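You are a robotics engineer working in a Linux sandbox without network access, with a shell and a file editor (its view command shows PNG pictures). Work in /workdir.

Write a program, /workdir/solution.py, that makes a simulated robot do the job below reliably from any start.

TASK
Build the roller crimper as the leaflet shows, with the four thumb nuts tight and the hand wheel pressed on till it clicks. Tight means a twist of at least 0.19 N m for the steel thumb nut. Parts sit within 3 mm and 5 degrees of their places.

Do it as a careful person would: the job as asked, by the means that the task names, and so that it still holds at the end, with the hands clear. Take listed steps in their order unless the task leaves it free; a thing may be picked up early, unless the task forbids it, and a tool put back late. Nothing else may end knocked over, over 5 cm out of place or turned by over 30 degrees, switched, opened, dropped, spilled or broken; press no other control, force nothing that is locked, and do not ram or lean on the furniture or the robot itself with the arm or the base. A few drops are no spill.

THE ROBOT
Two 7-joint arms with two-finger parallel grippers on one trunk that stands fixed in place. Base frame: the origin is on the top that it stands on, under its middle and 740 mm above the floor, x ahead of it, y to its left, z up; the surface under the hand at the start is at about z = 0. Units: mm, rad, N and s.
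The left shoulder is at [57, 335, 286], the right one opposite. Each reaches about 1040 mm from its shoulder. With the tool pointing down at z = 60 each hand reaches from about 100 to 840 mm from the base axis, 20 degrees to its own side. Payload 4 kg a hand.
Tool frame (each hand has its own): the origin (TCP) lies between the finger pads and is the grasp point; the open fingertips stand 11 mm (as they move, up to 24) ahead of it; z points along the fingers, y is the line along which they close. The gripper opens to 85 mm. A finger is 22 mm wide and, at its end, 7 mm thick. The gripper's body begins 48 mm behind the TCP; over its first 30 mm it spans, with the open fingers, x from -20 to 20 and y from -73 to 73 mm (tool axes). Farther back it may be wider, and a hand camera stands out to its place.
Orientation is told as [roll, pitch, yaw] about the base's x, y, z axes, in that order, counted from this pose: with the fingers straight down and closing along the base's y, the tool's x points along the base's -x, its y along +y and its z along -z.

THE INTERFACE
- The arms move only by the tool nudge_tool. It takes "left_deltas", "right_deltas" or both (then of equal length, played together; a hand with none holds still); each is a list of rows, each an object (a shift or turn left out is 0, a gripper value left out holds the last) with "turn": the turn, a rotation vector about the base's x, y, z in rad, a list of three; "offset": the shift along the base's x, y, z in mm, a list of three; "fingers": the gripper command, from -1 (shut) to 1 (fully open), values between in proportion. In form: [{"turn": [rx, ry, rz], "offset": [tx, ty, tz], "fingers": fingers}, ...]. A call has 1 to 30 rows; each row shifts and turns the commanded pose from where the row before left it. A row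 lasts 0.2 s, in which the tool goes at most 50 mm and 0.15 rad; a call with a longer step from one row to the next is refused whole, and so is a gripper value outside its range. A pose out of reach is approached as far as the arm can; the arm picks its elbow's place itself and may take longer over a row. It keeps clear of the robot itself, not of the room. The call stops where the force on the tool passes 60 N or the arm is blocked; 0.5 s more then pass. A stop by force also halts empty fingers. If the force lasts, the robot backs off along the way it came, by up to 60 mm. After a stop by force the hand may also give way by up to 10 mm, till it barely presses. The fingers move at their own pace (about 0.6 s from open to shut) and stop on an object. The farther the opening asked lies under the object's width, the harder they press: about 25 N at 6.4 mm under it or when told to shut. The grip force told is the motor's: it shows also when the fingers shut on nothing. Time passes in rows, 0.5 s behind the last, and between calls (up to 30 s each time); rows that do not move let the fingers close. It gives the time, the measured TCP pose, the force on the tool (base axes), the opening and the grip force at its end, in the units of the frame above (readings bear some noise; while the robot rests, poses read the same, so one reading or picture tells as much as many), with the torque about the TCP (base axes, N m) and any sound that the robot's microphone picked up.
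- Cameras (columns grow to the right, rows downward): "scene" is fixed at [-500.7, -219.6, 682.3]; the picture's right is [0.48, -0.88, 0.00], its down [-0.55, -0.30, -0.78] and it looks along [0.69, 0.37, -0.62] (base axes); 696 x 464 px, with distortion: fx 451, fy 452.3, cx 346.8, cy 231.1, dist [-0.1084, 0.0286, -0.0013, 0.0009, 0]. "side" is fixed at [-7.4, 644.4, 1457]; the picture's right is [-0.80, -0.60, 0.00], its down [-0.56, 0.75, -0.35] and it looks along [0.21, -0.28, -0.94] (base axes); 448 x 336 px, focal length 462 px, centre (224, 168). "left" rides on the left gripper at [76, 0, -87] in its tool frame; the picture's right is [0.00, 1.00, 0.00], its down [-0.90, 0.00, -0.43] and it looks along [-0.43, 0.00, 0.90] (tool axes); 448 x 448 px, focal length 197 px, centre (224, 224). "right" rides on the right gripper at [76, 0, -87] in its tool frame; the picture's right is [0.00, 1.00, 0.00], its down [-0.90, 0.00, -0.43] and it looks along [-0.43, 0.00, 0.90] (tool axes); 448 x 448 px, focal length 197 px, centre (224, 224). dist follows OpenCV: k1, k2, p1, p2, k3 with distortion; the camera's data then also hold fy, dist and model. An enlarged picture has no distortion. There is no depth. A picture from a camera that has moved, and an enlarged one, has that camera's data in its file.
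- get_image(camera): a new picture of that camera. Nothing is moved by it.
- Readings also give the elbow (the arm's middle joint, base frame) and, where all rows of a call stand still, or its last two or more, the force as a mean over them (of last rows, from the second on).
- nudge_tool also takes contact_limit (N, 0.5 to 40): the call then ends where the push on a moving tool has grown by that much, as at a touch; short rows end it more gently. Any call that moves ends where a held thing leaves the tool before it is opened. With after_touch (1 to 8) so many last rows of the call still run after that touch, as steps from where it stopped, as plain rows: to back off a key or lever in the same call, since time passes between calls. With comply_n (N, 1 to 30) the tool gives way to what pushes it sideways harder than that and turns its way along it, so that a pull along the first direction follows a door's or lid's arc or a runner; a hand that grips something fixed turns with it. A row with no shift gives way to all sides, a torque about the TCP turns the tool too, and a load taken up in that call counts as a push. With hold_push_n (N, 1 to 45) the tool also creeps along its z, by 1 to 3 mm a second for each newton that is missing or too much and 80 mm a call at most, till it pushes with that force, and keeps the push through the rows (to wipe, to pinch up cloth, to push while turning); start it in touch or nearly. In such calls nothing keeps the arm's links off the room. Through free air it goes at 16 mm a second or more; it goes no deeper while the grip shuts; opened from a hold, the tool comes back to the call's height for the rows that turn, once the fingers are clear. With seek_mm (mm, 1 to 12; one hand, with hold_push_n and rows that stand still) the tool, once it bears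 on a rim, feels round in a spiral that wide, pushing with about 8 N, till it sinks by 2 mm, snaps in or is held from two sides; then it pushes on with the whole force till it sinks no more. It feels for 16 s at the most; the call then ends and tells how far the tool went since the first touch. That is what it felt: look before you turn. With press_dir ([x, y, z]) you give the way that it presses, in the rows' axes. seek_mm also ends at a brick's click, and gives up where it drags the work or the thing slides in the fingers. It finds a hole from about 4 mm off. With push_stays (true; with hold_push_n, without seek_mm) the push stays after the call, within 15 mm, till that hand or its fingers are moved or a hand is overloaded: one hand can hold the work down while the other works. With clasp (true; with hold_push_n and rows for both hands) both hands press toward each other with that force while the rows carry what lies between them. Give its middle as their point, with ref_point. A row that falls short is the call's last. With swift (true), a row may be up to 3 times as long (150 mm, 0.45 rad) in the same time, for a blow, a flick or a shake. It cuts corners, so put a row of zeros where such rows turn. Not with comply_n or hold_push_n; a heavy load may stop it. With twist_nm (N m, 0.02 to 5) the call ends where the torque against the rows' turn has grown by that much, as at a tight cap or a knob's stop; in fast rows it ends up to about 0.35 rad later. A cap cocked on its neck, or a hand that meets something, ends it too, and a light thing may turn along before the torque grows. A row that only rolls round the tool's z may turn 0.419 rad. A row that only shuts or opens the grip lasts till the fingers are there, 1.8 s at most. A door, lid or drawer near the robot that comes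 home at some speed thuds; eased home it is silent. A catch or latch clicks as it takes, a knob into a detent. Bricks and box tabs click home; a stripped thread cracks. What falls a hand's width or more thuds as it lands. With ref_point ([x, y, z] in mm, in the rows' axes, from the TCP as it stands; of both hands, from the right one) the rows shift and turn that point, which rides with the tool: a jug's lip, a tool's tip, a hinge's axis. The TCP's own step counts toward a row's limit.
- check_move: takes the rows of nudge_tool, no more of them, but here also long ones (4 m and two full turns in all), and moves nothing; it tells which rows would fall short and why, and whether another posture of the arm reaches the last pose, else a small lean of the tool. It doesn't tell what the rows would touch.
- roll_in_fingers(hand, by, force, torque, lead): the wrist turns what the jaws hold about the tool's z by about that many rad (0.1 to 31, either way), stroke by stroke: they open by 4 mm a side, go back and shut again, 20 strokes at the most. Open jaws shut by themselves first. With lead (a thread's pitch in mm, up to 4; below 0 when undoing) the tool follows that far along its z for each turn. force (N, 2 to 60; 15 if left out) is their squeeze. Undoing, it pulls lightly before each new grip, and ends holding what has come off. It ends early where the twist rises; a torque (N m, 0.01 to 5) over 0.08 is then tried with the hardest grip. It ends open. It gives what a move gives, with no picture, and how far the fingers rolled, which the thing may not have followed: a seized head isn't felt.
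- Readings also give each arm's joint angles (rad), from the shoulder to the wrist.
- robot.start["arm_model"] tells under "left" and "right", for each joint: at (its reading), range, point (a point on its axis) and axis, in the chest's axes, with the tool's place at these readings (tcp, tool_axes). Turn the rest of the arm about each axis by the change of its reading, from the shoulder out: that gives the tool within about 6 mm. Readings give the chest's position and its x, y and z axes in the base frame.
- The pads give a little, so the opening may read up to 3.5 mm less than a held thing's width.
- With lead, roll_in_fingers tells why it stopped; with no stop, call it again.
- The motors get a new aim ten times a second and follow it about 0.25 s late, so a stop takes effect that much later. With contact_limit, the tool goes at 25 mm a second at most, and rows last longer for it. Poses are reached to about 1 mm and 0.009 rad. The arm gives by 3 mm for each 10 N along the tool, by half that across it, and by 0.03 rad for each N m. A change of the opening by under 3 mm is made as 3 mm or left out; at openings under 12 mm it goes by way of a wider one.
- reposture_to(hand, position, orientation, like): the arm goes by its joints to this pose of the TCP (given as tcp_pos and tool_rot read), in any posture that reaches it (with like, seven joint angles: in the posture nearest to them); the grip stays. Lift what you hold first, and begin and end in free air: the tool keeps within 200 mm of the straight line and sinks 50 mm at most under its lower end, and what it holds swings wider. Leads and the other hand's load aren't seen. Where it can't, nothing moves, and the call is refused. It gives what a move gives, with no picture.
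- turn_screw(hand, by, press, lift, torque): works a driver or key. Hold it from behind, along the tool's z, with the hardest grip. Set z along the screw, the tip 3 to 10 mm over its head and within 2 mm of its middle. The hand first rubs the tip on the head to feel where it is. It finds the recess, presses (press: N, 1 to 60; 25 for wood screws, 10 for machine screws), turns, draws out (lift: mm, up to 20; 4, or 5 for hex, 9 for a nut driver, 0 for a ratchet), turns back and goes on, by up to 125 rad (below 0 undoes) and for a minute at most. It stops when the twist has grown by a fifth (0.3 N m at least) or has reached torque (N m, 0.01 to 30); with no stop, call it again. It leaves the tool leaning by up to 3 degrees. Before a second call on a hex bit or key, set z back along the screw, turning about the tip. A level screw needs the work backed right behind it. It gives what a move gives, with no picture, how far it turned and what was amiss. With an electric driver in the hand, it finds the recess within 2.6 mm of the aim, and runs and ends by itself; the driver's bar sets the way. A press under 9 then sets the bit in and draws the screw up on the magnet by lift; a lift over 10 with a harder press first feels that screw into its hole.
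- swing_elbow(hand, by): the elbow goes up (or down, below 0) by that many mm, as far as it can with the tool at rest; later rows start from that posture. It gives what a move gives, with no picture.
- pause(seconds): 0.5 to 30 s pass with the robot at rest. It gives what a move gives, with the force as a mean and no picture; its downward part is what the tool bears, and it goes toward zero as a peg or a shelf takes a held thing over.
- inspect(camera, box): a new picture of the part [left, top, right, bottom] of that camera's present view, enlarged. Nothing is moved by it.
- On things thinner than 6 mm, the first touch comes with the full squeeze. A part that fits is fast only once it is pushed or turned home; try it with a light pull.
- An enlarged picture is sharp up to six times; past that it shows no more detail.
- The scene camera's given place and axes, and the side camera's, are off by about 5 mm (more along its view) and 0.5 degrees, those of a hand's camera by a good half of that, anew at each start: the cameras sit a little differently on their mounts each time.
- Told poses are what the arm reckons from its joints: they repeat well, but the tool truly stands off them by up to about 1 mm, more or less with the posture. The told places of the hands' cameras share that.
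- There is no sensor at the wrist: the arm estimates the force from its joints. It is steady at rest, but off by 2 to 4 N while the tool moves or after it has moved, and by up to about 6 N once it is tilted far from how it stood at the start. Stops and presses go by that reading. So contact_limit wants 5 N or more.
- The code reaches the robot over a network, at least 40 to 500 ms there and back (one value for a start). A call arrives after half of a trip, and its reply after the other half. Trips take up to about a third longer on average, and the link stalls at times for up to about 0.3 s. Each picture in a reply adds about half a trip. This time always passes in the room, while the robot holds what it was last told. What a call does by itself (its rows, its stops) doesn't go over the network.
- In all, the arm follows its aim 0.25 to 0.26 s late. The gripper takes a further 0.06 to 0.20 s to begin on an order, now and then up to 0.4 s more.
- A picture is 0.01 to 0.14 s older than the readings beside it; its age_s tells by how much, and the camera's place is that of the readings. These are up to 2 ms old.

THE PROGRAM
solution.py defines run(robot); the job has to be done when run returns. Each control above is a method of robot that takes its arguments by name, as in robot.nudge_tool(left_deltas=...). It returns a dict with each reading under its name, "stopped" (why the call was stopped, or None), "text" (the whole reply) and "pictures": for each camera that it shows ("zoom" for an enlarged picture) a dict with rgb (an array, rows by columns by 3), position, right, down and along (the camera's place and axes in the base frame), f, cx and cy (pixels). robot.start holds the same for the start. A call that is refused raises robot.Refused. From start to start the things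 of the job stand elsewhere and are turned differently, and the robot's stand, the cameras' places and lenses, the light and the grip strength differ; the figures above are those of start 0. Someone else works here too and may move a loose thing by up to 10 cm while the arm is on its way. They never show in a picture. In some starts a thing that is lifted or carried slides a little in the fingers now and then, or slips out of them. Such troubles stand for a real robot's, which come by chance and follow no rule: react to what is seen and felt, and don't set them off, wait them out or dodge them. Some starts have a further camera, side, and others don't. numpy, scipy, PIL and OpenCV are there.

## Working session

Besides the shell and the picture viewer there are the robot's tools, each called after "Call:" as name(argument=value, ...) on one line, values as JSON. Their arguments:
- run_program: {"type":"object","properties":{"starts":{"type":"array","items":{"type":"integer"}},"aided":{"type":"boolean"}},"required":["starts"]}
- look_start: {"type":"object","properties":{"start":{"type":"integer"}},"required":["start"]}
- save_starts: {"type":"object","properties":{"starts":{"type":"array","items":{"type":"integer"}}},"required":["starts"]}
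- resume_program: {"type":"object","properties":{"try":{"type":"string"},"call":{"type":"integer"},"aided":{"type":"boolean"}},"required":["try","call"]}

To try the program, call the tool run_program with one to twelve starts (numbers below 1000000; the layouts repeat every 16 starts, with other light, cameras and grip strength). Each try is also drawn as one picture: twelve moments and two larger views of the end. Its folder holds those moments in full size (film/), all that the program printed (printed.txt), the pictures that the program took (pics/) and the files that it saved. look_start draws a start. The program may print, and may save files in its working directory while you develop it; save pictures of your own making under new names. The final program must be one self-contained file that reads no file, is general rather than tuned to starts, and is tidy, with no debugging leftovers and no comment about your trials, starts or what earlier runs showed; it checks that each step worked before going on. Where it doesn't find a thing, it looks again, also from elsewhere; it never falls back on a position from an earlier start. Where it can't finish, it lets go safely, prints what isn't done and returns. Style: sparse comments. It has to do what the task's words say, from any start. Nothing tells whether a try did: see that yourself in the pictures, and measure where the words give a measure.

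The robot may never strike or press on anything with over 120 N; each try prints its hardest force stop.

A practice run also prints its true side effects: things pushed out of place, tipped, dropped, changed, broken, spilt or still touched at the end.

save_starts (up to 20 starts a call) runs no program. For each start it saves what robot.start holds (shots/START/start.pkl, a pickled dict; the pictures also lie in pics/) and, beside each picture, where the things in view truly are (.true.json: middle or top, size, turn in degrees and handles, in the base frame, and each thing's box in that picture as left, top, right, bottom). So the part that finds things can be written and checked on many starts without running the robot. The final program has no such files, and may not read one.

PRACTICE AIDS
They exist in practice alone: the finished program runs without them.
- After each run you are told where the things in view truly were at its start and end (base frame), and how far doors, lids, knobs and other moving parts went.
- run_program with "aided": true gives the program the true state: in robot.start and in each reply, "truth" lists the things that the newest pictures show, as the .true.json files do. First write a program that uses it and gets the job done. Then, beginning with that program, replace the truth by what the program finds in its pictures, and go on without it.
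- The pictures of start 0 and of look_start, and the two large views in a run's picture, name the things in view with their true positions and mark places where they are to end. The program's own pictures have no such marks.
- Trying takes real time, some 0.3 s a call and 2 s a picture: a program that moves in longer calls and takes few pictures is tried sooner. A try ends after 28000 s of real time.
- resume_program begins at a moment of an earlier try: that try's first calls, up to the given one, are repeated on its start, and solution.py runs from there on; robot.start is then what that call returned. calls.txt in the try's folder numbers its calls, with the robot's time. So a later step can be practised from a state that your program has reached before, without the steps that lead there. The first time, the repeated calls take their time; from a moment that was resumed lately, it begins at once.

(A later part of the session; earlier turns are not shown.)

```bash
cd /workdir && cat src/70_handle.py src/80_job.py
```

```text
# ---------------------------------------------------------------- taking and setting down

TILTS = (0, .1, -.1, .2, -.2, .3, -.3, .4, -.4, .6, -.6, .8, -.8)


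def strain(side, T):
    """How awkward a tool pose is for the arm; infinite out of reach."""
    q = joints(side, T)
    if not in_reach(q) or q[5] < .2:
        return np.inf
    return .2 * abs(q[6]) + 2 * max(abs(q[6]) - 1.5, 0) + 3 * max(q[3] - 2.25, .7 - q[3], 0) + max(abs(q[4]) - 1, 0)


def lean(T):
    return np.arccos(np.clip(abs(T[2, 2]), 0, 1))


def squared(grasp, ideal):
    """A part's pose in the tool's frame after the closing fingers have centred it and squared it to them."""
    return pose(grasp[:3, 3] * [1, 0, 1], (turn(rotvec(grasp @ inv(ideal)) * EY) @ ideal)[:3, :3])


@dataclass
class Plan:
    cost: float
    arm: Arm
    part: Part
    grasp: np.ndarray
    span: float
    opening: float = 85
    direct: bool = False

    @property
    def tool(self):
        return self.part.pose @ self.grasp

    @property
    def hover(self):
        return self.tool @ shift(z=-(125 if self.part.kind.size[0] > 100 else 82) / np.cos(lean(self.tool)))


class Handling(Survey):
    """Picks parts up and knows how they lie in the hand."""

    def __init__(self, robot):
        super().__init__(robot)
        self.mishaps = []

    def delivery(self, arm, kind, grasp, width, seats, least=.3):
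        """The easiest way to bring a part, held so, to one of the seats: (cost, seat, spin) or None."""
        options, least = [], least + 4.5 * (kind is WHEEL)
        for seat, spin in itertools.product(seats, kind.symmetries()):
            T = self.plate @ seat @ spin @ grasp
            cost = strain(arm.side, T) + 3 * lean(T)
            if kind is NUT:
                cost += strain(arm.side, facing(arm.side, T[:3, 3]))
            if cost < np.inf and lean(T) < .65:
                options.append((cost, seat, spin, T))
        for cost, seat, spin, T in sorted(options, key=lambda option: option[0])[:12]:
            poses = [shift(z=rise) @ T for rise in (0, 20, 45, STUD_TOP + 45 - seat[2, 3])]
            if self.room(arm, poses, width + 6, self.scenery()) > least:
                return cost, seat, spin
        return None

    def plan(self, part, seats):
        """The best way to pick a part up, or None; one that cannot go straight to a seat costs more."""
        kind, options, best = part.kind, [], None
        offsets = (0, 12, -12) if kind.size[0] > 100 else (0,)
        for arm, yaw, tilt, x in itertools.product(self.arms, kind.yaws(), TILTS, offsets):
            plan = Plan(0, arm, part, shift(x) @ hold(kind, yaw, tilt), span(kind, yaw))
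            plan.cost = strain(arm.side, plan.tool) + 3 * abs(tilt) + 2 * (plan.span > 60) + .2 * abs(x)
            if plan.cost + strain(arm.side, plan.hover) < np.inf:
                apart = [gap(T, plan.hover) for side, T in self.mishaps if side == arm.side]
                plan.cost += 4 * sum(mm < 30 and angle < .3 for mm, angle in apart)
                options.append(plan)
        others = self.scenery(but=part)
        for plan in sorted(options, key=lambda plan: plan.cost):
            if best and plan.cost > best.cost:
                break
            poses = [blend(plan.tool, plan.hover, k) for k in (0, .2, .5, 1)]
            plan.cost += .5 * max(14 - self.room(plan.arm, poses, plan.span, self.fixtures), 0)
            if plan.cost == np.inf:
                continue
            for spare in (14, 8):
                plan.opening = min(plan.span + spare, 85)
                room = self.room(plan.arm, poses, plan.opening, others)
                if room > 6:
                    break
            spheres = beads(gripper(plan.opening))
            if room < 2 or (carry(plan.tool, spheres[:, :3])[:, 2] - spheres[:, 3]).min() < 1:
                continue
            direct = plan.span < 60 and self.delivery(plan.arm, kind, plan.grasp, plan.span, seats)
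            plan.cost += .3 * max(9 - room, 0) + (direct[0] if direct else 6)
            plan.direct = bool(direct)
            if (direct or kind.form in ('bar', 'ring')) and (not best or plan.cost < best.cost):
                best = plan
        return best

    def measure(self, arm, part):
        """A close look at a loose part; False if it is not where it was."""
        kind, margin = part.kind, 14 + .1 * part.kind.size[0]
        view = self.look(arm, np.vstack([hull_points(solid, margin) for solid in part.solids()]))
        found = matches(view, kind, part.pose[:3, 3], margin, .2)
        trace(self, 'measure', view, kind, part.pose, found and found[0][0])  #dbg
        if not found:
            return False
        yaws = np.arange(0, 2 * np.pi, .07) if kind is WHEEL else np.arange(-4, 5) * 2 / kind.size[0]
        yaws = [0] if kind.form == 'ring' else np.r_[yaws, yaws + np.pi] if kind is DRIVE else yaws
        poses = [T @ turn(yaw * EZ) for T in (found[0][1], part.pose) for yaw in yaws]
        T = sweep(view, kind.outline, poses, grid(np.arange(-7, 8), np.arange(-7, 8), [0]), 1)[1]
        T, share = fit([view], kind.outline, T, [5, 5, .01, 1e-4, 1e-4, 1e-4 if kind.form == 'ring' else .08], 1.5)
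        if pointing(view, kind, T) < 0 if kind in (DRIVE, WHEEL) else T[:3, 0] @ part.pose[:3, 0] < 0:
            T = T @ turn(np.pi * EZ)
        trace(self, 'fitted', view, kind, T, share, (inv(part.pose) @ T)[:2, 3])  #dbg
        if share < (.45 if found[0][0] > .5 else .6):
            return False
        part.pose, part.score = T, 1.
        return True

    def look_round(self, arm, kind, place):
        """Looks again for a part that is not where it was, first round that place."""
        view = self.look(arm)
        for part in self.loose:
            if view.sees(part.pose[None, :3, 3], 10)[0]:
                part.score = min(part.score, .5)
        self.note(view)
        trace(self, 'round', view, None, None, [(p.kind.name[:8], p.pose[:2, 3].round().tolist(), round(p.score, 2)) for p in self.loose if p.kind is kind])  #dbg
        self.search(.02 + np.exp(-(norm(self.cells - place, axis=1) / 150) ** 2), lambda: kind not in self.missing(.55))

    def take(self, plan):
        """Picks a part up from just above it; False if that did not work."""
        arm, part = plan.arm, plan.part
        arm.line(blend(plan.tool, plan.hover, .55), width=plan.opening)
        arm.aim = arm.pose
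        arm.line(plan.tool, 4, contact_limit=7)
        if gap(arm.pose, plan.tool)[0] < 3:
            arm.grip(0)
            tell(arm, 'shut')  #dbg
            if -4 < arm.width - plan.span < 2.5:
                self.loose.remove(part)
                arm.part, arm.span = part, plan.span
                arm.grasp = squared(inv(arm.pose) @ part.pose, inv(plan.grasp))
                if part.kind.form in ('roller', 'wheel'):
                    self.cradles.setdefault(part.kind, part.cradle())
                arm.line(shift(z=12) @ arm.aim, 6)
                arm.line(plan.hover)
                return True
            arm.grip(plan.opening)
        arm.line(plan.hover)
        return False

    def in_hand(self, arm):
        """Measures how the part lies in the fingers; False if the picture does not tell."""
        part, kind, T = arm.part, arm.part.kind, arm.pose @ arm.grasp
        picture = arm.picture(np.vstack([hull_points(solid, 12) for solid in moved(T, kind.solids())]))
        arm.part = None
        view, arm.part = self.view(arm.side, picture), part
        spin, axes = 1e-4 if kind.form == 'ring' else .015, arm.pose[:3, :3].T
        T = sweep(view, kind.outline, [T], grid(np.arange(-4, 4.1, .5), (-.7, 0, .7), [0]) @ axes, .7)[1]
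        T, share = fit([view], kind.outline, T, [2, 2, .6, .005, .01, spin], 1.5)
        d = inv(arm.pose @ arm.grasp) @ T  #dbg
        trace(self, 'in hand', view, kind, T, share, d[:3, 3], 1000 * rotvec(d))  #dbg
        tilted = [arm.pose @ turn(a * min(2 / kind.size[0], .05) * EY) @ arm.grasp for a in range(-8, 9)]
        slid = sweep(view, kind.outline, tilted, grid(np.arange(-10, 11), [0], np.arange(-6, 11)) @ axes, 1)[1]
        slid, better = fit([view], kind.outline, slid, [2, 2, 2, .01, .03, spin], 1.5)
        d = inv(arm.pose @ arm.grasp) @ slid  #dbg
        trace(self, 'slid', view, kind, slid, better, d[:3, 3], 1000 * rotvec(d))  #dbg
        if better > share + .1:
            T, share = slid, better
        if share > .4:
            arm.grasp = inv(arm.pose) @ T
        return share > .4

    def fetch(self, kind, seats):
        """Returns an arm that holds a part of this kind."""
        for _ in range(8):
            if not any(part.kind is kind for part in self.loose):
                self.search(np.ones(len(self.cells)), lambda: kind not in self.missing(.55))
            plans = list(filter(None, (self.plan(part, seats) for part in self.loose if part.kind is kind)))
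            if not plans:
                self.loose = [part for part in self.loose if part.kind is not kind]
                raise Trouble(f'no {kind.name} is found within reach')
            plan = min(plans, key=lambda plan: plan.cost - 5 * min(plan.part.score, .8))
            arm, part = plan.arm, plan.part
            print('plan', kind.name, arm.side, part.pose[:2, 3].round(), round(plan.cost, 2), round(lean(plan.tool), 2), plan.opening, plan.direct)  #dbg
            self.mishaps.append((arm.side, plan.hover))
            self.travel(arm, plan.hover, plan.opening, [plan.tool])
            if self.measure(arm, part):
                apart, angle = gap(plan.hover, arm.pose)
                if apart > 8 or angle > .15:
                    self.mishaps.pop()
                    continue
                if self.take(plan):
                    self.mishaps.pop()
                    return arm
            self.loose.remove(part)
            self.phantoms += [part] * (part.score < .55)
            self.look_round(arm, kind, part.pose[:3, 3])
        raise Trouble(f'the {kind.name} could not be picked up')

    def free_places(self, arm):
        """Poses on the open table where this arm can set its part down, those handiest for both arms first."""
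        def awkward(cell):
            return max(abs(norm((cell - shoulder)[:2]) - 400) for shoulder in SHOULDERS.values())

        kind, scenery = arm.part.kind, self.scenery()
        cells = self.cells[distance(scenery, self.cells) > 22 + kind.half[0]]
        cells = cells[distance(self.fixtures, cells + 90 * EZ) > 80]
        for cell in sorted(cells, key=lambda cell: awkward(cell) - min(distance(scenery, cell[None])[0], 110)):
            places = [shift(*cell[:2], kind.rest) @ turn(yaw * EZ) for yaw in np.arange(12) * np.pi / 6]
            place = min(places, key=lambda T: strain(arm.side, T @ inv(arm.grasp)))
            if self.room(arm, [shift(z=rise) @ place @ inv(arm.grasp) for rise in (0, 80)], arm.span + 10, scenery) > 12:
                yield place

    def set_down(self, arm, place):
        goal = place @ inv(arm.grasp)
        self.travel(arm, shift(z=80) @ goal, then=[goal])
        arm.line(shift(z=20) @ goal)
        arm.line(shift(z=-10) @ goal, 3, contact_limit=6)
        part, arm.part = arm.part, None
        arm.grip(arm.span + 10)
        self.loose.append(Part(part.kind, place))
        arm.line(shift(z=80) @ goal)

    def pass_on(self, arm, seats):
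        """Sets the part down where it can be taken afresh and brought to a seat."""
        for place in itertools.islice(self.free_places(arm), 0, 60, 2):
            plan = self.plan(Part(arm.part.kind, place), seats)
            if plan and plan.direct and self.way(arm, shift(z=80) @ place @ inv(arm.grasp), alone=True):
                print('pass on', place[:2, 3])  #dbg
                return self.set_down(arm, place)
        raise Trouble(f'there is no place to put the {arm.part.kind.name} down for a new grip')


# ---------------------------------------------------------------- the job

def leaflet_steps():
    """The kinds of part in the leaflet's order, each with its seats in the plate's frame."""
    def blocks(z):
        return [shift(x, 0, PLATE_TOP + z) @ turn(np.pi / 2 * EZ) for x in (-122, 122)]

    def rings(z):
        return [shift(x, y, PLATE_TOP + z) for x, y in STUDS]

    return [(LOWER, blocks(13)), (PLAIN, [shift(z=PLATE_TOP + 26)]), (DOUBLE, blocks(41)),
            (DRIVE, [shift(z=PLATE_TOP + 56)]), (CAP, blocks(70)), (BUSH, rings(92)), (NUT, rings(107)),
            (WHEEL, [shift(156, 0, PLATE_TOP + 56)]), (TABLE, [shift(0, -54, PLATE_TOP + 20)]),
            (STOP, [shift(0, 45, PLATE_TOP + 26)])]


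def entry(kind, seat):
    """How far above its seat a part is when it meets the studs, pins or grooves."""
    if kind.form == 'roller':
        return kind.half[1]
    return (PIN_TOP if kind in (TABLE, STOP) else STUD_TOP) - seat[2, 3] + kind.half[2]


class Job(Handling):

    def sight_plate(self, arm):
        """The plate's pose as this hand's camera sees it from where it is."""
        view = self.look(arm, carry(self.plate, grid((-150, 150), (-80, 80), [PLATE_TOP])))
        view.blind += [solid for part in self.fitted + self.loose for solid in part.solids()]
        T, share = fit([view], plate_outline, self.plate, [2, 2, .01, 1e-5, 1e-5, .01], 2.5)
        d = inv(self.plate) @ T  #dbg
        trace(self, 'plate', view, None, T, share, d[:2, 3], 1000 * rotvec(d)[2:])  #dbg
        return T if share > .5 else self.plate

    def insert(self, arm, target, height):
        """Lowers the held part onto its target; height is where it must find its way in."""
        def left():
            return (inv(target) @ arm.pose @ arm.grasp)[2, 3]

        kind = arm.part.kind
        depth = height - 3.5 if kind is NUT else 1.5
        around = [(np.cos(a), np.sin(a)) for a in np.arange(0, 6.28, np.pi / 3)]
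        tries = [(x, 0) for x in (0, 2, -2, 4, -4)] if kind.form == 'roller' else [(0, 0), *(1.6 * np.array(around))]
        for x, y in tries:
            goal = target @ shift(x, y) @ inv(arm.grasp) @ inv(arm.pose) @ arm.aim
            arm.line(shift(z=height + 4) @ goal, 10)
            arm.line(shift(z=height - 8 if kind is NUT else -1.5) @ goal, 2 if kind is NUT else 4, contact_limit=8)
            tell(arm, f'insert {x:.1f} {y:.1f} left {(inv(target) @ arm.pose @ arm.grasp)[:3, 3]}')  #dbg
            for limit in (12, 18):
                if depth < left() < height - 4:
                    arm.line(shift(z=-left() - 1) @ arm.aim, 3, contact_limit=limit)
                    tell(arm, f'  on {(inv(target) @ arm.pose @ arm.grasp)[:3, 3]}')  #dbg
            if depth < left() < height + 3:
                arm.push(7, -EZ)
                tell(arm, f'  push {(inv(target) @ arm.pose @ arm.grasp)[:3, 3]}')  #dbg
            if left() < depth + .5:
                return
            if left() < height - 4:
                arm.line(shift(z=-left() - 1) @ arm.aim, 4, contact_limit=10)
                tell(arm, f'  on {(inv(target) @ arm.pose @ arm.grasp)[:3, 3]}')  #dbg
                if left() < 2:
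                    return
            arm.line(shift(z=height + 4 - left()) @ arm.aim, 10)
        arm.line(shift(z=10) @ arm.aim, 10)
        raise Trouble(f'the {kind.name} does not go on')

    def tighten(self, arm, target):
        """Runs down a nut that sits on its stud, turns it as hard as the fingers can and tests it."""
        def roll(by, torque):
            nonlocal rolled
            arm.line(facing(arm.side, np.r_[target[:2, 3], max(high - rolled / (2 * np.pi), low)], -1.3))
            arm.use('roll_in_fingers', by=by, force=20, torque=torque, lead=1)
            rolled += arm.reply['fingers rolled']
            if arm.reply['stopped'] or by < 7: print(f'   rolled {rolled:.1f} left {arm.pose[2, 3] - low:.1f} q {arm.q}', torque, arm.reply['stopped'])  #dbg
            return 'torque' in (arm.reply['stopped'] or '')

        high, low, rolled = arm.pose[2, 3], (target @ inv(arm.grasp))[2, 3], 0
        arm.part = None
        arm.grip(arm.span + 10)
        for _ in range(4):
            for _ in range(6 if rolled < 30 else 2):
                if roll(7.5, .3):
                    break
            roll(1.5, .45)
            if roll(1, .25) and rolled > 28:
                return
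        raise Trouble('a thumb nut does not come tight')

    def press_on(self, arm, target):
        """Slides the wheel over the drive roller's stub and presses until it clicks."""
        def left():
            return (inv(target) @ arm.pose @ arm.grasp)[0, 3]

        out = target[:3, 0]
        goal = target @ inv(arm.grasp) @ inv(arm.pose) @ arm.aim
        arm.line(shift(*17 * out) @ goal, 10)
        arm.line(shift(*-3 * out) @ goal, 2, contact_limit=7)
        tell(arm, f'wheel {(inv(target) @ arm.pose @ arm.grasp)[:3, 3]}')  #dbg
        if left() > 6:
            arm.push(10, -out, seek_mm=5)
            tell(arm, f'seek {(inv(target) @ arm.pose @ arm.grasp)[:3, 3]}')  #dbg
        for force in (15, 22, 30, 38):
            if 'heard' in arm.reply['text'] or left() > 8:
                break
            arm.push(force, -out, 8)
            tell(arm, f'press {force} {(inv(target) @ arm.pose @ arm.grasp)[:3, 3]}')  #dbg
        if 'heard' not in arm.reply['text'] or left() > 8:
            arm.line(shift(*(20 - left()) * out) @ arm.aim, 4)
            raise Trouble('the hand wheel does not click on')
        # The press has taken up the roller's end play.
        arm.settle(shift(*2.7 * out) @ arm.pose)
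        tell(arm, f'settled {(inv(target) @ arm.pose @ arm.grasp)[:3, 3]}')  #dbg

    def confirm(self, arm, part):
        kind = part.kind
        view = self.look(arm, np.vstack([hull_points(solid, 12) for solid in part.solids()]))
        view.blind += [solid for other in self.fitted if other is not part for solid in other.solids()] + moved(self.plate, PLATE)
        T = sweep(view, kind.outline, [part.pose], grid(*[np.arange(-4, 5)] * 2, [0]), 1)[1]
        T, share = fit([view], kind.outline, T, [2, 2, 1, .01, .01, 1e-4 if kind.form == 'ring' else .02], 1.5)
        d = inv(part.pose) @ T  #dbg
        trace(self, 'confirm', view, kind, T, share, d[:3, 3], 1000 * rotvec(d))  #dbg

    def put(self, kind, seats):
        """Fits one part, or at least brings it nearer; a filled seat is taken off the list."""
        arm = next((arm for arm in self.arms if arm.part), None) or self.fetch(kind, seats)
        way = self.delivery(arm, kind, inv(arm.grasp), arm.span, seats)
        if not way:
            return self.pass_on(arm, seats)
        _, seat, spin = way
        goal = self.plate @ seat @ spin @ inv(arm.grasp)
        height, top = entry(kind, seat), STUD_TOP + 28 - seat[2, 3] + kind.half[2]
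        if kind is WHEEL:
            height, goal = -4, shift(*24 * self.plate[:3, 0]) @ goal
        self.travel(arm, shift(z=top) @ goal, then=[goal])
        arm.line(shift(z=height + 12) @ goal, 20, rest=1)
        self.in_hand(arm)
        if not self.delivery(arm, kind, inv(arm.grasp), arm.span, [seat], -2):
            arm.line(shift(z=top) @ goal, 20)
            return self.pass_on(arm, seats)
        target = self.sight_plate(arm) @ seat @ spin
        if kind is WHEEL:
            self.press_on(arm, target)
        else:
            self.insert(arm, target, height)
        seats[:] = [s for s in seats if s is not seat]
        self.fitted.append(Part(kind, self.plate @ seat))
        if kind is NUT:
            self.tighten(arm, target)
        else:
            arm.part = None
            arm.grip(arm.span + 8)
        arm.line(shift(z=top) @ arm.aim, 25)
        self.confirm(arm, self.fitted[-1])

    def recover(self):
        """Takes the hands straight up, out from among the parts."""
        for arm in self.arms:
            arm.aim = arm.pose
            if arm.pose[2, 3] < 180 and lean(arm.pose) < .3:
                arm.line(shift(z=200 - arm.pose[2, 3]) @ arm.aim, 15)
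            if arm.part and arm.width < arm.span - 5:
                kind, arm.part = arm.part.kind, None
                arm.grip(85)
                self.look_round(arm, kind, arm.pose[:3, 3] * [1, 1, 0])

    def build(self, steps):
        for kind, seats in steps:
            for _ in range(len(seats) + 6):
                try:
                    if seats:
                        mark(self, kind.name)  #dbg
                        self.put(kind, seats)
                except (Trouble, self.robot.Refused) as trouble:
                    print(f'Trying again: {trouble}.')
                    self.recover()
            if seats:
                raise Trouble(f'the {kind.name} could not be fitted')

    def prepare(self):
        for view in self.get_bearings():
            self.note(view)
        for arm in self.arms:
            self.calibrate(arm)
        self.plan_lookouts()
        self.search(np.exp(-(norm(self.cells - self.plate[:3, 3], axis=1) / 600) ** 2), lambda: not self.missing())
```

```bash
cd /workdir && cat tmp/dbg.py tmp/x5.py tmp/x6.py tmp/quick.py tmp/lib.py tmp/v4.py tmp/sim.py tmp/ed.py tmp/t9.py; ls runs
```

```text
import pickle, time
np.set_printoptions(suppress=True, precision=2, linewidth=170)
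LOG = []
def tell(arm, tag):
    r = arm.reply
    print('  ', tag, r['time_s'], 'err', (arm.pose[:3,3]-arm.aim[:3,3]).round(1), (1000*rotvec(arm.pose@inv(arm.aim))).round(), 'z', arm.pose[2,3], 'F', arm.force, 'w', arm.width, (r['stopped'] or '')[:110], [l for l in r['text'].split('\n') if not l.startswith(('left', 'right', 'chest', 'time', 'stopped'))] or '')
def trace(b, tag, v, kind, T, *info):
    print('  ', tag, len(LOG), *[np.round(i, 2) if not isinstance(i, (str, list)) else i for i in info])
    png = None if LOG and getattr(v, 'logged', None) is not None else cv2.imencode('.png', v.rgb.astype(np.uint8))[1].tobytes()
    if png: v.logged = len(LOG)
    LOG.append(dict(tag=tag, kind=kind and kind.name, T=T, info=info, png=png, src=v.logged, view=dict(told=v.told, pose=v.pose, f=v.f, centre=v.centre, bulge=v.bulge, size=v.size, table=v.table, blind=list(v.blind))))
def dump(b):
    pickle.dump(LOG, open('log.pkl', 'wb'))
def state(b):
    return dict(plate=b.plate, edges=b.edges, fixtures=list(b.fixtures), walls=b.walls, perches=b.perches, cradles={k.name: s for k, s in b.cradles.items()}, tints=b.tints,
        arms=[(a.mount, a.part and a.part.kind.name, a.grasp, a.span, a.aim) for a in b.arms],
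        loose=[(p.kind.name, p.pose, p.score) for p in b.loose], fitted=[(p.kind.name, p.pose, p.score) for p in b.fitted])
def restore(b, s):
    K = {k.name: k for k in KINDS}
    b.plate, b.edges, b.fixtures, b.walls, b.tints = s['plate'], s['edges'], s['fixtures'], s['walls'], s['tints']
    b.loose, b.fitted = ([Part(K[n], T, c) for n, T, c in s[key]] for key in ('loose', 'fitted'))
    for a, (m, n, g, w, aim) in zip(b.arms, s['arms']):
        a.mount, a.part, a.grasp, a.span, a.aim = m, n and Part(K[n], np.eye(4)), g, w, aim
    b.cradles = {K[n]: c for n, c in s.get('cradles', {}).items()}; b.perches = s['perches']; b.plan_lookouts()
class Counted:
    def __init__(self, robot, n=0): self.robot, self.n, self.start, self.Refused = robot, n, robot.start, robot.Refused
    def __getattr__(self, name):
        def call(**k):
            self.n += 1
            return getattr(self.robot, name)(**k)
        return call
STATES = {}
def mark(b, tag):
    STATES[b.robot.n] = state(b); pickle.dump(STATES, open('states.pkl', 'wb')); print('##', tag, 'call', b.robot.n, 't', max(a.reply['time_s'] for a in b.arms))


def logged(b, work):
    import contextlib, traceback
    with open('log.txt', 'w', buffering=1) as f, contextlib.redirect_stdout(f):
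        try: work(); print('DONE')
        except Exception as e: traceback.print_exc(file=f); print('FAILED', repr(e))
    dump(b)
    L = open('log.txt').read().split('\n')
    print('\n'.join([l[:90] for l in L if l.startswith('Trying')][:4] + L[-2:-1]))
def run(robot):
    b = Job(Counted(robot))
    logged(b, lambda: (b.prepare(), b.build(leaflet_steps())))


def run(robot):
    b = Job(Counted(robot, CALL)); restore(b, STATE)
    logged(b, lambda: b.build([(kind, [s for s in seats if not any(p.kind is kind and gap(p.pose, b.plate @ s)[0] < 5 for p in b.fitted)]) for kind, seats in leaflet_steps()]))


def _quick(self, arm, target):
    arm.part = None; arm.grip(arm.span + 10)
Job.tighten = _quick
import sys,time,glob; sys.path.insert(0,'/workdir/tmp')
from dev import *
exec(''.join(open(f).read() for f in sorted(glob.glob('/workdir/src/*.py'))))
np.set_printoptions(suppress=True,precision=2,linewidth=170)
def start(i): return pickle.load(open(f'/workdir/shots/{i}/start.pkl','rb'))
def truth(i):
    d={}
    for f in glob.glob(f'/workdir/shots/{i}/pics/*.true.json'):
        for t in json.load(open(f))['things']: d[(t['name'],tuple(t['centre']))]=t
    return list(d.values())
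KN={k.name:k for k in KINDS}
def logview(e,mount=None):
    return View(e,e['tint'],e['mount'] if mount is None else mount,moved(e['tcp'],fingers(e['width'])))
def overlay(v,items,k=2,gamma=.7):
    im=cv2.resize((255*(np.clip(v.rgb,0,255)/255)**gamma).astype(np.uint8),None,fx=k,fy=k,interpolation=cv2.INTER_CUBIC)
    for outline,T,col in items:
        p=outline(carry(inv(T),v.eye)).placed(T,v)[0]
        for u in v.project(carry(T,p)): cv2.circle(im,tuple(np.round(((u+.5)*k-.5)*8).astype(int)),8,col,-1,cv2.LINE_AA,3)
    return im
def ol(kind): return lambda eye: part_outline(kind,eye)
class R: pass
def mkview(e):
    v=View.__new__(View); v.__dict__.update(e); v.rgb=v.rgb.astype(np.float32); v.maps={}; return v
def true_parts(i):
    r=R(); r.start={'truth':truth(i)}; g=dict(globals()); exec(open('/workdir/tmp/x0.py').read(),g); return g['truth_parts'](r)
def survey(path):
    i=int(path.split('start')[1]); r=R(); r.start=start(i); b=Survey(r)
    b.plate,b.edges,b.fixtures,log=pickle.load(open(path+'/views.pkl','rb'))
    return i,b,[mkview(e) for e in log]
def boxes(im,v,parts,k=1,col=(255,0,255)):
    for p in parts:
        if v.sees(p.pose[None,:3,3])[0]:
            u=(v.project(hull_points(p.solids()[0]))*k).astype(np.int32); cv2.polylines(im,[cv2.convexHull(u)],True,col,1)
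            cv2.putText(im,p.kind.name.split()[0][:3]+'%.2f'%p.score,tuple(map(int,u.max(0))),0,.35,(0,0,255))
    return im
def getlog(path):
    L=pickle.load(open(path+'/log.pkl','rb'))
    for e in L:
        e['v']=mkview(dict(e['view'],rgb=cv2.imdecode(np.frombuffer(L[e['src']]['png'],np.uint8),1)))
    return L
def label(im,t): cv2.putText(im,t,(4,14),0,.45,(255,0,255),1); return im
def cmap(v,c): return np.repeat((255*v.colours[c]*(.5+.5*v.clear))[...,None],3,2).astype(np.uint8)
# usage: v4.py size cols run:idx ... (negative idx allowed)
exec(open('/workdir/tmp/lib.py').read())
ims=[]; n=int(sys.argv[1]); C={}
for a in sys.argv[3:]:
    r,i=a.split(':'); L=C.setdefault(r,None) or getlog(glob.glob(f'/workdir/runs/{r}')[0]); C[r]=L; e=L[int(i)]
    ims.append(label(overlay(e['v'],[(KN[e['kind']].outline if e['kind'] else plate_outline,e['T'],(0,255,0))] if e['T'] is not None else [],n/e['v'].size[0],.85),f"{a} {e['tag']}"))
show(ims,int(sys.argv[2]))
"""offline kinematic stand-in: python3 tmp/sim.py SEED start..."""
exec(open('/workdir/tmp/lib.py').read())
import os, io, contextlib
def tell(*a): pass
def trace(*a): pass
def mark(*a): pass
class Fake:
    Refused = ValueError
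    def __init__(s, i):
        s.start = start(i); s.T = {}; s.w = {k: 85. for k in SHOULDERS}; s.t = 0; s.worst = {}; s.job = None; s.bad = []
        for k in SHOULDERS: s.T[k] = Arm(s, k).pose
    def reply(s):
        r = dict(stopped=None, text='', time_s=s.t)
        for k, T in s.T.items():
            q = joints(k, T); q = np.zeros(7) if q is None else q
            r.update({k+'_tcp_pos': T[:3,3], k+'_tool_rot': Rotation.from_matrix((T@DOWN)[:3,:3]).as_euler('xyz'), k+'_joint angles': q*JOINT_SIGNS[k], k+'_elbow': chain(k,q)[0], k+'_grip_width': s.w[k], k+'_wrist_force': [0,0,0]})
        return r
    def reposture_to(s, hand, position, orientation, like):
        s.T[hand] = pose(position, Rotation.from_euler('xyz', orientation).as_matrix()) @ DOWN; return s.reply()
    def nudge_tool(s, left_deltas=None, right_deltas=None, **o):
        k = 'left' if left_deltas else 'right'; j = s.job; arm = j.arms[k == 'right']; qs = []
        for r in left_deltas or right_deltas:
            assert norm(r['offset']) <= 50 and norm(r['turn']) <= .15
            s.T[k] = pose(s.T[k][:3,3] + r['offset'], turn(r['turn'])[:3,:3] @ s.T[k][:3,:3]); s.t += .2
            if 'fingers' in r:
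                s.w[k] = (r['fingers'] + 1) * 42.5
                if s.w[k] == 0:
                    p = min(j.loose, key=lambda p: gap(p.pose, s.T[k])[0]); s.w[k] = p.kind.size[0] if p.kind.form == 'bar' and abs(p.pose[:3,0] @ s.T[k][:3,1]) > .5 else p.kind.size[1]
            q = joints(k, s.T[k])
            if j.perches.get('right') is None: continue
            if not in_reach(q): s.bad.append(('reach', k, s.T[k][:3,3].round().tolist()))
            else: qs.append(q)
        if qs:
            for name, obs in (('other', j.other(arm).solids()), ('fix', j.fixtures[:11] + j.walls)):
                c = clearance(k, qs, beads(gripper(s.w[k])), obs); s.worst[name] = min(s.worst.get(name, 999), round(c))
        return s.reply()
class SimJob(Job):
    def measure(s, arm, part): return True
    def in_hand(s, arm): return True
    def confirm(s, arm, part): return True
    def sight_plate(s, arm): return s.plate
    def search(s, *a, **k): pass
    def insert(s, arm, target, height): arm.line(target @ inv(arm.grasp))
    def press_on(s, arm, target): arm.line(target @ inv(arm.grasp))
    def tighten(s, arm, target): arm.part = None; arm.grip(35); arm.line(facing(arm.side, arm.pose[:3,3], -1.3)); arm.line(facing(arm.side, arm.pose[:3,3], 1.4))
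def world(i, seed):
    r = Fake(i); b = r.job = SimJob(r); f = f'/workdir/tmp/cache{i}.pkl'
    views = b.get_bearings()
    if not os.path.exists(f):
        for v in views: b.note(v)
        pickle.dump([(p.kind.name, p.pose, p.score) for p in b.loose], open(f, 'wb'))
    seen = [Part(KN[n], T, c) for n, T, c in pickle.load(open(f, 'rb'))]
    b.loose = true_parts(i); rng = np.random.default_rng(seed); b.plan_lookouts()
    for p in b.loose:
        if p.kind is DRIVE: p.pose = p.pose @ turn(np.pi * EZ * (p.pose[:3,0] @ b.plate[:3,0] < 0))
    def free(p): return b.open_table(p.pose[None,:3,3])[0] and (distance(b.scenery(but=p), beads(p.solids())[:,:3]) - beads(p.solids())[:,3]).min() > 14 and max(norm(p.pose[:2,3]),0) < 800
    for p in sorted(seen, key=lambda p: -p.score):
        if p.score > .5 and sum(q.kind is p.kind for q in b.loose) < p.kind.count and free(p): b.loose.append(p)
    for kind in KINDS:
        while sum(q.kind is kind for q in b.loose) < kind.count:
            p = Part(kind, b.plate @ shift(rng.uniform(-100, 520), rng.uniform(-330, 150), kind.rest) @ turn(rng.uniform(0, 6.3) * EZ))
            if free(p): b.loose.append(p)
    if seed:
        for p in b.loose:
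            old = p.pose
            for _ in range(20):
                a = rng.uniform(0, 6.3); p.pose = shift(*rng.uniform(20, 100) * np.array([np.cos(a), np.sin(a)])) @ old @ turn(rng.normal(0, .5) * EZ)
                if free(p) and rng.random() < .5: break
                p.pose = old
    return r, b
if __name__ == '__main__':
  for i in map(int, sys.argv[2:]):
    t0 = time.time(); r, b = world(i, int(sys.argv[1])); out = io.StringIO(); res = 'ok'
    with contextlib.redirect_stdout(out):
        try: b.build(leaflet_steps())
        except Trouble as e: res = 'FAIL ' + str(e)
    lines = out.getvalue().split('\n')
    print(i, res, 'time', round(time.time() - t0), 'robot', round(r.t), r.worst, r.bad[:2], 'relays', sum('pass on' in l for l in lines), 'tilts', [l.split()[-3] for l in lines if l.startswith('plan') and l.split()[-3] != '0.0'], flush=True)
    shown = set()
    for a, l in zip(lines, lines[1:]):
        if 'Trying' in l and l not in shown: shown.add(l); print('     ', a, '|', l)
def sub(path, *pairs):
    path='/workdir/'+path; s=open(path).read()
    for a,b in pairs:
        assert a in s,(path,a)
        s=s.replace(a,b)
    open(path,'w').write(s)
def between(path,a,b,new):
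    path='/workdir/'+path; s=open(path).read(); i=s.index(a); j=len(s) if b is None else s.index(b,i)
    open(path,'w').write(s[:i]+new+s[j:])
exec(open('/workdir/tmp/lib.py').read())
E=[e for r in sorted(glob.glob('runs/02[35]_*')) if glob.glob(r+'/log.pkl') for e in getlog(r) if e['kind']=='hand wheel' and e['tag'] in('fitted','in hand','confirm')]
print(len(E))
def wheel(p):
    def f(eye):
        out=Outline(); x,radius=p['x'],p['R']
        out.flanks(-p['cx']*EX,p['cx']*EX,radius,eye,1.5,weight=1.001)
        for side in (-1,1):
            if side*eye[0]>x+.1*norm(eye):
                out.ring(side*x*EX,EX,radius-p['c'],50,weight=1.002)
                out.ring((x+p['d'])*EX,EX,p['r'],24,weight=1.5) if side>0 else out.ring(-x*EX,EX,p['h'],24,weight=1.51)
            else: out.ring(side*p['cx']*EX,EX,radius,60,eye,weight=1.003)
        return out
    return f
def score(p,show_=False):
    S=[];P={}
    for e in E:
        T,s=fit([e['v']],wheel(p),e['T'],[3,3,.5,.001,.02,.05],1.5); S.append(s)
        _,_,m,w=edge_equations(e['v'],wheel(p),lambda y:(T@twist(y),e['v'].pose),np.zeros(6),1.5)
        for k in np.unique(w): P.setdefault(k,[]).append(m[w==k].mean())
    if show_: print(np.round(S,2),{k:round(np.mean(v),2) for k,v in P.items()})
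    return np.mean(S)
p=dict(x=12,R=23.1,c=2.1,cx=10,d=1,r=11.5,h=6.1); best=score(p,True)
for st in (.5,.25):
  for k in p:
    for s in (st,-st):
        while True:
            q=dict(p); q[k]+=s; v=score(q)
            if v<=best+.002: break
            p,best=q,v
print(p,best); score(p,True)

ims=[]
for e in E[1:32:4]:
    T,s=fit([e['v']],wheel(p),e['T'],[3,3,.5,.001,.02,.05],1.5); ims.append(label(overlay(e['v'],[(wheel(p),T,(0,255,0))],.85,.6),'%s %.2f'%(e['tag'],s)))
show(ims,4)
002_start1
003_start1
004_start1
005_start1
006_start5
008_start2
009_start2
010_start0
010_start3
011_start2
012_start2
013_start2
014_start2
015_start2
016_start2
017_start2
018_start2
019_start2
020_start0
020_start1
020_start3
020_start8
021_start1
022_start1
023_start2
023_start4
023_start5
023_start9
024_start9
025_start0
025_start1
025_start10
025_start11
025_start12
025_start13
025_start14
025_start3
025_start4
025_start6
025_start7
025_start9
```

View /workdir/start0/pics/000_scene.png

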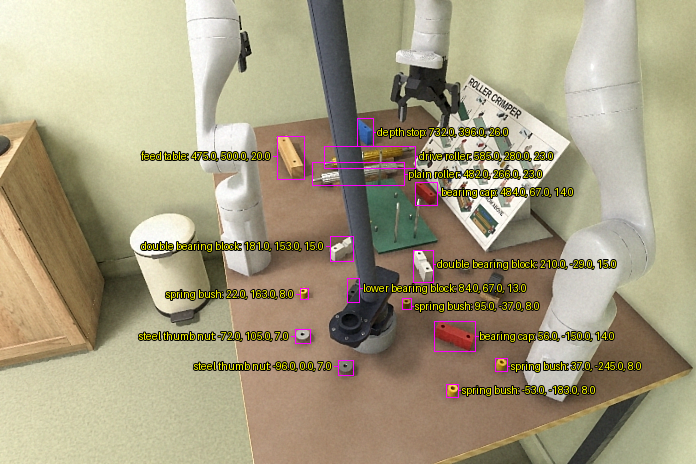

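```bash
cd /workdir && grep -h "STOP" runs/025_*/log.txt | grep -v "contact\|touch" | cut -c1-330 | head -24; echo; grep -h -B6 "Trying again" runs/025_start1/log.txt | cut -c1-220 | head -60; sed -n 40,110p tmp/src_v1/20_parts.py | grep -n "def yaws" -A8; cat tmp/dev.py tmp/x0.py; ls runs/025_start1
```

```text
   STOP 115.5 err [0. 0. 0.] [ 0. -0. -0.] z 144.4 F [0.9 0.9 2.5] w 18.0 stopped in row 7 (left hand): the force on the tool changed by as much as was asked; the commanded pose now li 
   STOP 117.0 err [0. 0. 0.] [ 0.  0. -0.] z 143.9 F [0.2 0.7 0.3] w 18.0 stopped in row 4 (left hand): the force on the tool changed by as much as was asked; the commanded pose now li 
   STOP 192.8 err [0. 0. 0.] [-0.  0. -0.] z 39.8 F [0.7 0.3 2.8] w 18.0 stopped in row 10 (right hand): the force on the tool changed by as much as was asked; the commanded pose now  
   STOP 248.1 err [0. 0. 0.] [ 0. -0. -0.] z 146.9 F [2.7 0.2 2.5] w 18.0 stopped in row 7 (right hand): the force on the tool changed by as much as was asked; the commanded pose now l 
   STOP 249.9 err [0. 0. 0.] [0. 0. 0.] z 146.8 F [2.5 1.2 2.7] w 18.0 stopped in row 5 (right hand): the force on the tool changed by as much as was asked; the commanded pose now l 
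   STOP 252.0 err [0. 0. 0.] [-0. -0.  0.] z 146.7 F [0.8 1.  0.3] w 18.0 stopped in row 7 (right hand): the force on the tool changed by as much as was asked; the commanded pose now l 
   STOP 255.7 err [0. 0. 0.] [ 0. -0. -0.] z 146.7 F [1.7 1.6 1. ] w 18.0 stopped in row 3 (right hand): the force on the tool changed by as much as was asked; the commanded pose now l 
   STOP 259.7 err [0. 0. 0.] [-0.  0.  0.] z 161.9 F [2.4 1.1 1.3] w 18.0 stopped in row 4 (right hand): the force on the tool changed by as much as was asked; the commanded pose now l 
   STOP 266.0 err [0. 0. 0.] [-0. -0.  0.] z 146.8 F [2.9 3.2 1.2] w 18.0 stopped in row 7 (right hand): the force on the tool changed by as much as was asked; the commanded pose now l 
   STOP 309.1 err [0. 0. 0.] [-0.  0.  0.] z 53.3 F [ 0.6  0.3 -1.3] w 29.3 stopped in row 6 (left hand): the force on the tool changed by as much as was asked; the commanded pose now li 
   STOP 347.6 err [0. 0. 0.] [ 0.  0. -0.] z 79.7 F [-0.1  0.7  1.9] w 18.0 stopped in row 23 (left hand): the force on the tool changed by as much as was asked; the commanded pose now l 
   STOP 383.3 err [0. 0. 0.] [-0. -0.  0.] z 150.6 F [1.5 1.9 1.2] w 18.0 stopped in row 9 (right hand): the force on the tool changed by as much as was asked; the commanded pose now l 
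   STOP 448.5 err [0. 0. 0.] [ 0.  0. -0.] z 127.3 F [-0.4 -1.5 -0.5] w 0.0 stopped in row 1 (left hand): the held thing left the tool; the commanded pose is now the measured one 
   STOP 92.1 err [0. 0. 0.] [ 0. -0.  0.] z 144.9 F [-0.1  1.6  1.8] w 18.2 stopped in row 7 (left hand): the force on the tool changed by as much as was asked; the commanded pose now li 
   STOP 93.4 err [0. 0. 0.] [-0. -0.  0.] z 144.7 F [0.2 1.7 2. ] w 18.2 stopped in row 3 (left hand): the force on the tool changed by as much as was asked; the commanded pose now li 
   STOP 94.8 err [0. 0. 0.] [-0.  0. -0.] z 144.7 F [-0.9  2.4  3.4] w 18.2 stopped in row 4 (left hand): the force on the tool changed by as much as was asked; the commanded pose now li 
   STOP 97.8 err [0. 0. 0.] [0. 0. 0.] z 143.8 F [-0.3  3.2  0.8] w 18.2 stopped in row 3 (left hand): the force on the tool changed by as much as was asked; the commanded pose now li 
   STOP 101.2 err [0. 0. 0.] [ 0. -0.  0.] z 159.6 F [-1.4  0.8  1.3] w 18.2 stopped in row 3 (left hand): the force on the tool changed by as much as was asked; the commanded pose now li 
   STOP 104.6 err [0. 0. 0.] [-0.  0. -0.] z 144.4 F [0.2 1.7 2.7] w 18.2 stopped in row 5 (left hand): the force on the tool changed by as much as was asked; the commanded pose now li 
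   STOP 108.8 err [0. 0. 0.] [-0. -0. -0.] z 144.7 F [-0.1  1.3  1.8] w 18.2 stopped in row 7 (left hand): the force on the tool changed by as much as was asked; the commanded pose now li 
   STOP 110.1 err [0. 0. 0.] [-0. -0. -0.] z 144.7 F [0.1 1.1 1.7] w 18.2 stopped in row 3 (left hand): the force on the tool changed by as much as was asked; the commanded pose now li 
   STOP 111.5 err [0. 0. 0.] [-0. -0. -0.] z 144.7 F [0.3 0.5 1.8] w 18.2 stopped in row 4 (left hand): the force on the tool changed by as much as was asked; the commanded pose now li 
   STOP 114.5 err [0. 0. 0.] [-0. -0. -0.] z 144.7 F [0.7 1.3 2.2] w 18.2 stopped in row 3 (left hand): the force on the tool changed by as much as was asked; the commanded pose now li 
   STOP 118.5 err [0. 0. 0.] [-0. -0. -0.] z 144.9 F [0.7 2.  2.3] w 18.2 stopped in row 7 (left hand): the force on the tool changed by as much as was asked; the commanded pose now li 

6:    def yaws(self):
7-        """The ways in which the fingers can close on it."""
8-        count = 24 if self.form == 'ring' else 4 if self.form == 'bar' and self.size[0] <= 70 else 2
9-        return 2 * np.pi * np.arange(count) / count
10-
11-    def outline(self, eye):
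12-        return part_outline(self, eye)
13-
14-    def sections(self):
import numpy as np,cv2,json,pickle
def load(path):
    c=json.load(open(path[:-4]+'.json')); c={k:(np.array(v) if isinstance(v,list) else v) for k,v in c.items()}
    c['rgb']=cv2.imread(path)[...,::-1].copy(); return c
def proj(c,P):
    d=np.asarray(P,float)-c['position']; w=d@c['along']; x=d@c['right']/w; y=d@c['down']/w
    if 'dist' in c:
        k1,k2,p1,p2,k3=c['dist']; r=x*x+y*y; g=1+k1*r+k2*r*r+k3*r**3
        x,y=x*g+2*p1*x*y+p2*(r+2*x*x),y*g+p1*(r+2*y*y)+2*p2*x*y
    u=c['cx']+c['f']*x; v=c['cy']+c.get('fy',c['f'])*y
    return np.stack([np.where(w>0,u,-1e4),np.where(w>0,v,-1e4)],-1)
def ray(c,u,v):
    d=c['along']+c['right']*(u-c['cx'])/c['f']+c['down']*(v-c['cy'])/c.get('fy',c['f']); return d
def onz(c,u,v,z):
    d=ray(c,u,v); return c['position']+d*(z-c['position'][2])/d[2]
def ortho(c,x0,x1,y0,y1,z,s):
    X,Y=np.meshgrid(np.arange(x1,x0,-s),np.arange(y1,y0,-s),indexing='ij')
    uv=proj(c,np.stack([X,Y,X*0+z],-1)).astype(np.float32)-.5
    return cv2.remap(c['rgb'],uv[...,0],uv[...,1],cv2.INTER_LINEAR)
def plane(z,o,ea,eb,ra,rb,k,grid,gamma=.7):
    """rectify picture z on plane o+a*ea+b*eb; b up"""
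    A,B=np.meshgrid(np.arange(ra[0],ra[1],1/k),np.arange(rb[1],rb[0],-1/k))
    P=np.array(o,float)+A[...,None]*np.array(ea,float)+B[...,None]*np.array(eb,float)
    uv=proj(z,P).astype(np.float32)-.5
    im=cv2.remap(z['rgb'],uv[...,0],uv[...,1],cv2.INTER_CUBIC); im=(255*(im/255.)**gamma).astype(np.uint8); g=im.copy()
    for a in np.arange(np.ceil(ra[0]/grid)*grid,ra[1],grid):
        u=int((a-ra[0])*k); cv2.line(g,(u,0),(u,9999),(0,0,255) if a else (255,0,0),1)
    for b in np.arange(np.ceil(rb[0]/grid)*grid,rb[1],grid):
        v=int((rb[1]-b)*k); cv2.line(g,(0,v),(9999,v),(0,0,255) if b else (255,0,0),1)
    im=cv2.addWeighted(im,.65,g,.35,0)
    for a in np.arange(np.ceil(ra[0]/grid)*grid,ra[1],grid): cv2.putText(im,str(int(a)),(int((a-ra[0])*k)+1,10),0,.33,(255,0,0))
    for b in np.arange(np.ceil(rb[0]/grid)*grid,rb[1],grid): cv2.putText(im,str(int(b)),(0,int((rb[1]-b)*k)-2),0,.33,(255,0,0))
    return im
def show(ims,cols=None,name='tmp/a.png'):
    cols=cols or len(ims); rows=[ims[i:i+cols] for i in range(0,len(ims),cols)]
    rows=[np.hstack([np.pad(m,((0,max(q.shape[0] for q in r)-m.shape[0]),(0,2),(0,0))) for m in r]) for r in rows]
    cv2.imwrite('/workdir/'+name,np.vstack([np.pad(r,((0,2),(0,max(q.shape[1] for q in rows)-r.shape[1]),(0,0))) for r in rows])[...,::-1])
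def shot(i,cam): return pickle.load(open(f'/workdir/shots/{i}/start.pkl','rb'))['pictures'][cam]


import pickle, time
np.set_printoptions(suppress=True, precision=2, linewidth=170)
def tell(arm, tag, ref=None):
    r = arm.reply
    print(tag, r['time_s'], 'err', arm.pose[:3,3]-arm.aim[:3,3], 1000*rotvec(arm.pose@inv(arm.aim)), 'at', arm.pose[:3,3] if ref is None else (inv(ref)@arm.pose)[:3,3], 'F', arm.force, 'w', arm.width, r[arm.side+'_grip_force'], (r['stopped'] or '')[:90])
def truth_parts(robot):
    out = []
    for t in robot.start['truth']:
        k = [k for k in KINDS if t['name'].endswith(k.name)]
        if not k: continue
        k = k[0]; yaw = np.radians(t['yaw'] + (90 if k in (LOWER, DOUBLE, CAP, PLAIN, DRIVE) else 0))
        P = Part(k, pose(np.r_[t['centre'][:2], k.rest]) @ turn(yaw*EZ))
        if not any(gap(P.pose, q.pose)[0] < 3 for q in out): out.append(P)
    return out
calls.txt
film
film.png
log.pkl
log.txt
pics
printed.txt
solution.py
states.pkl
```

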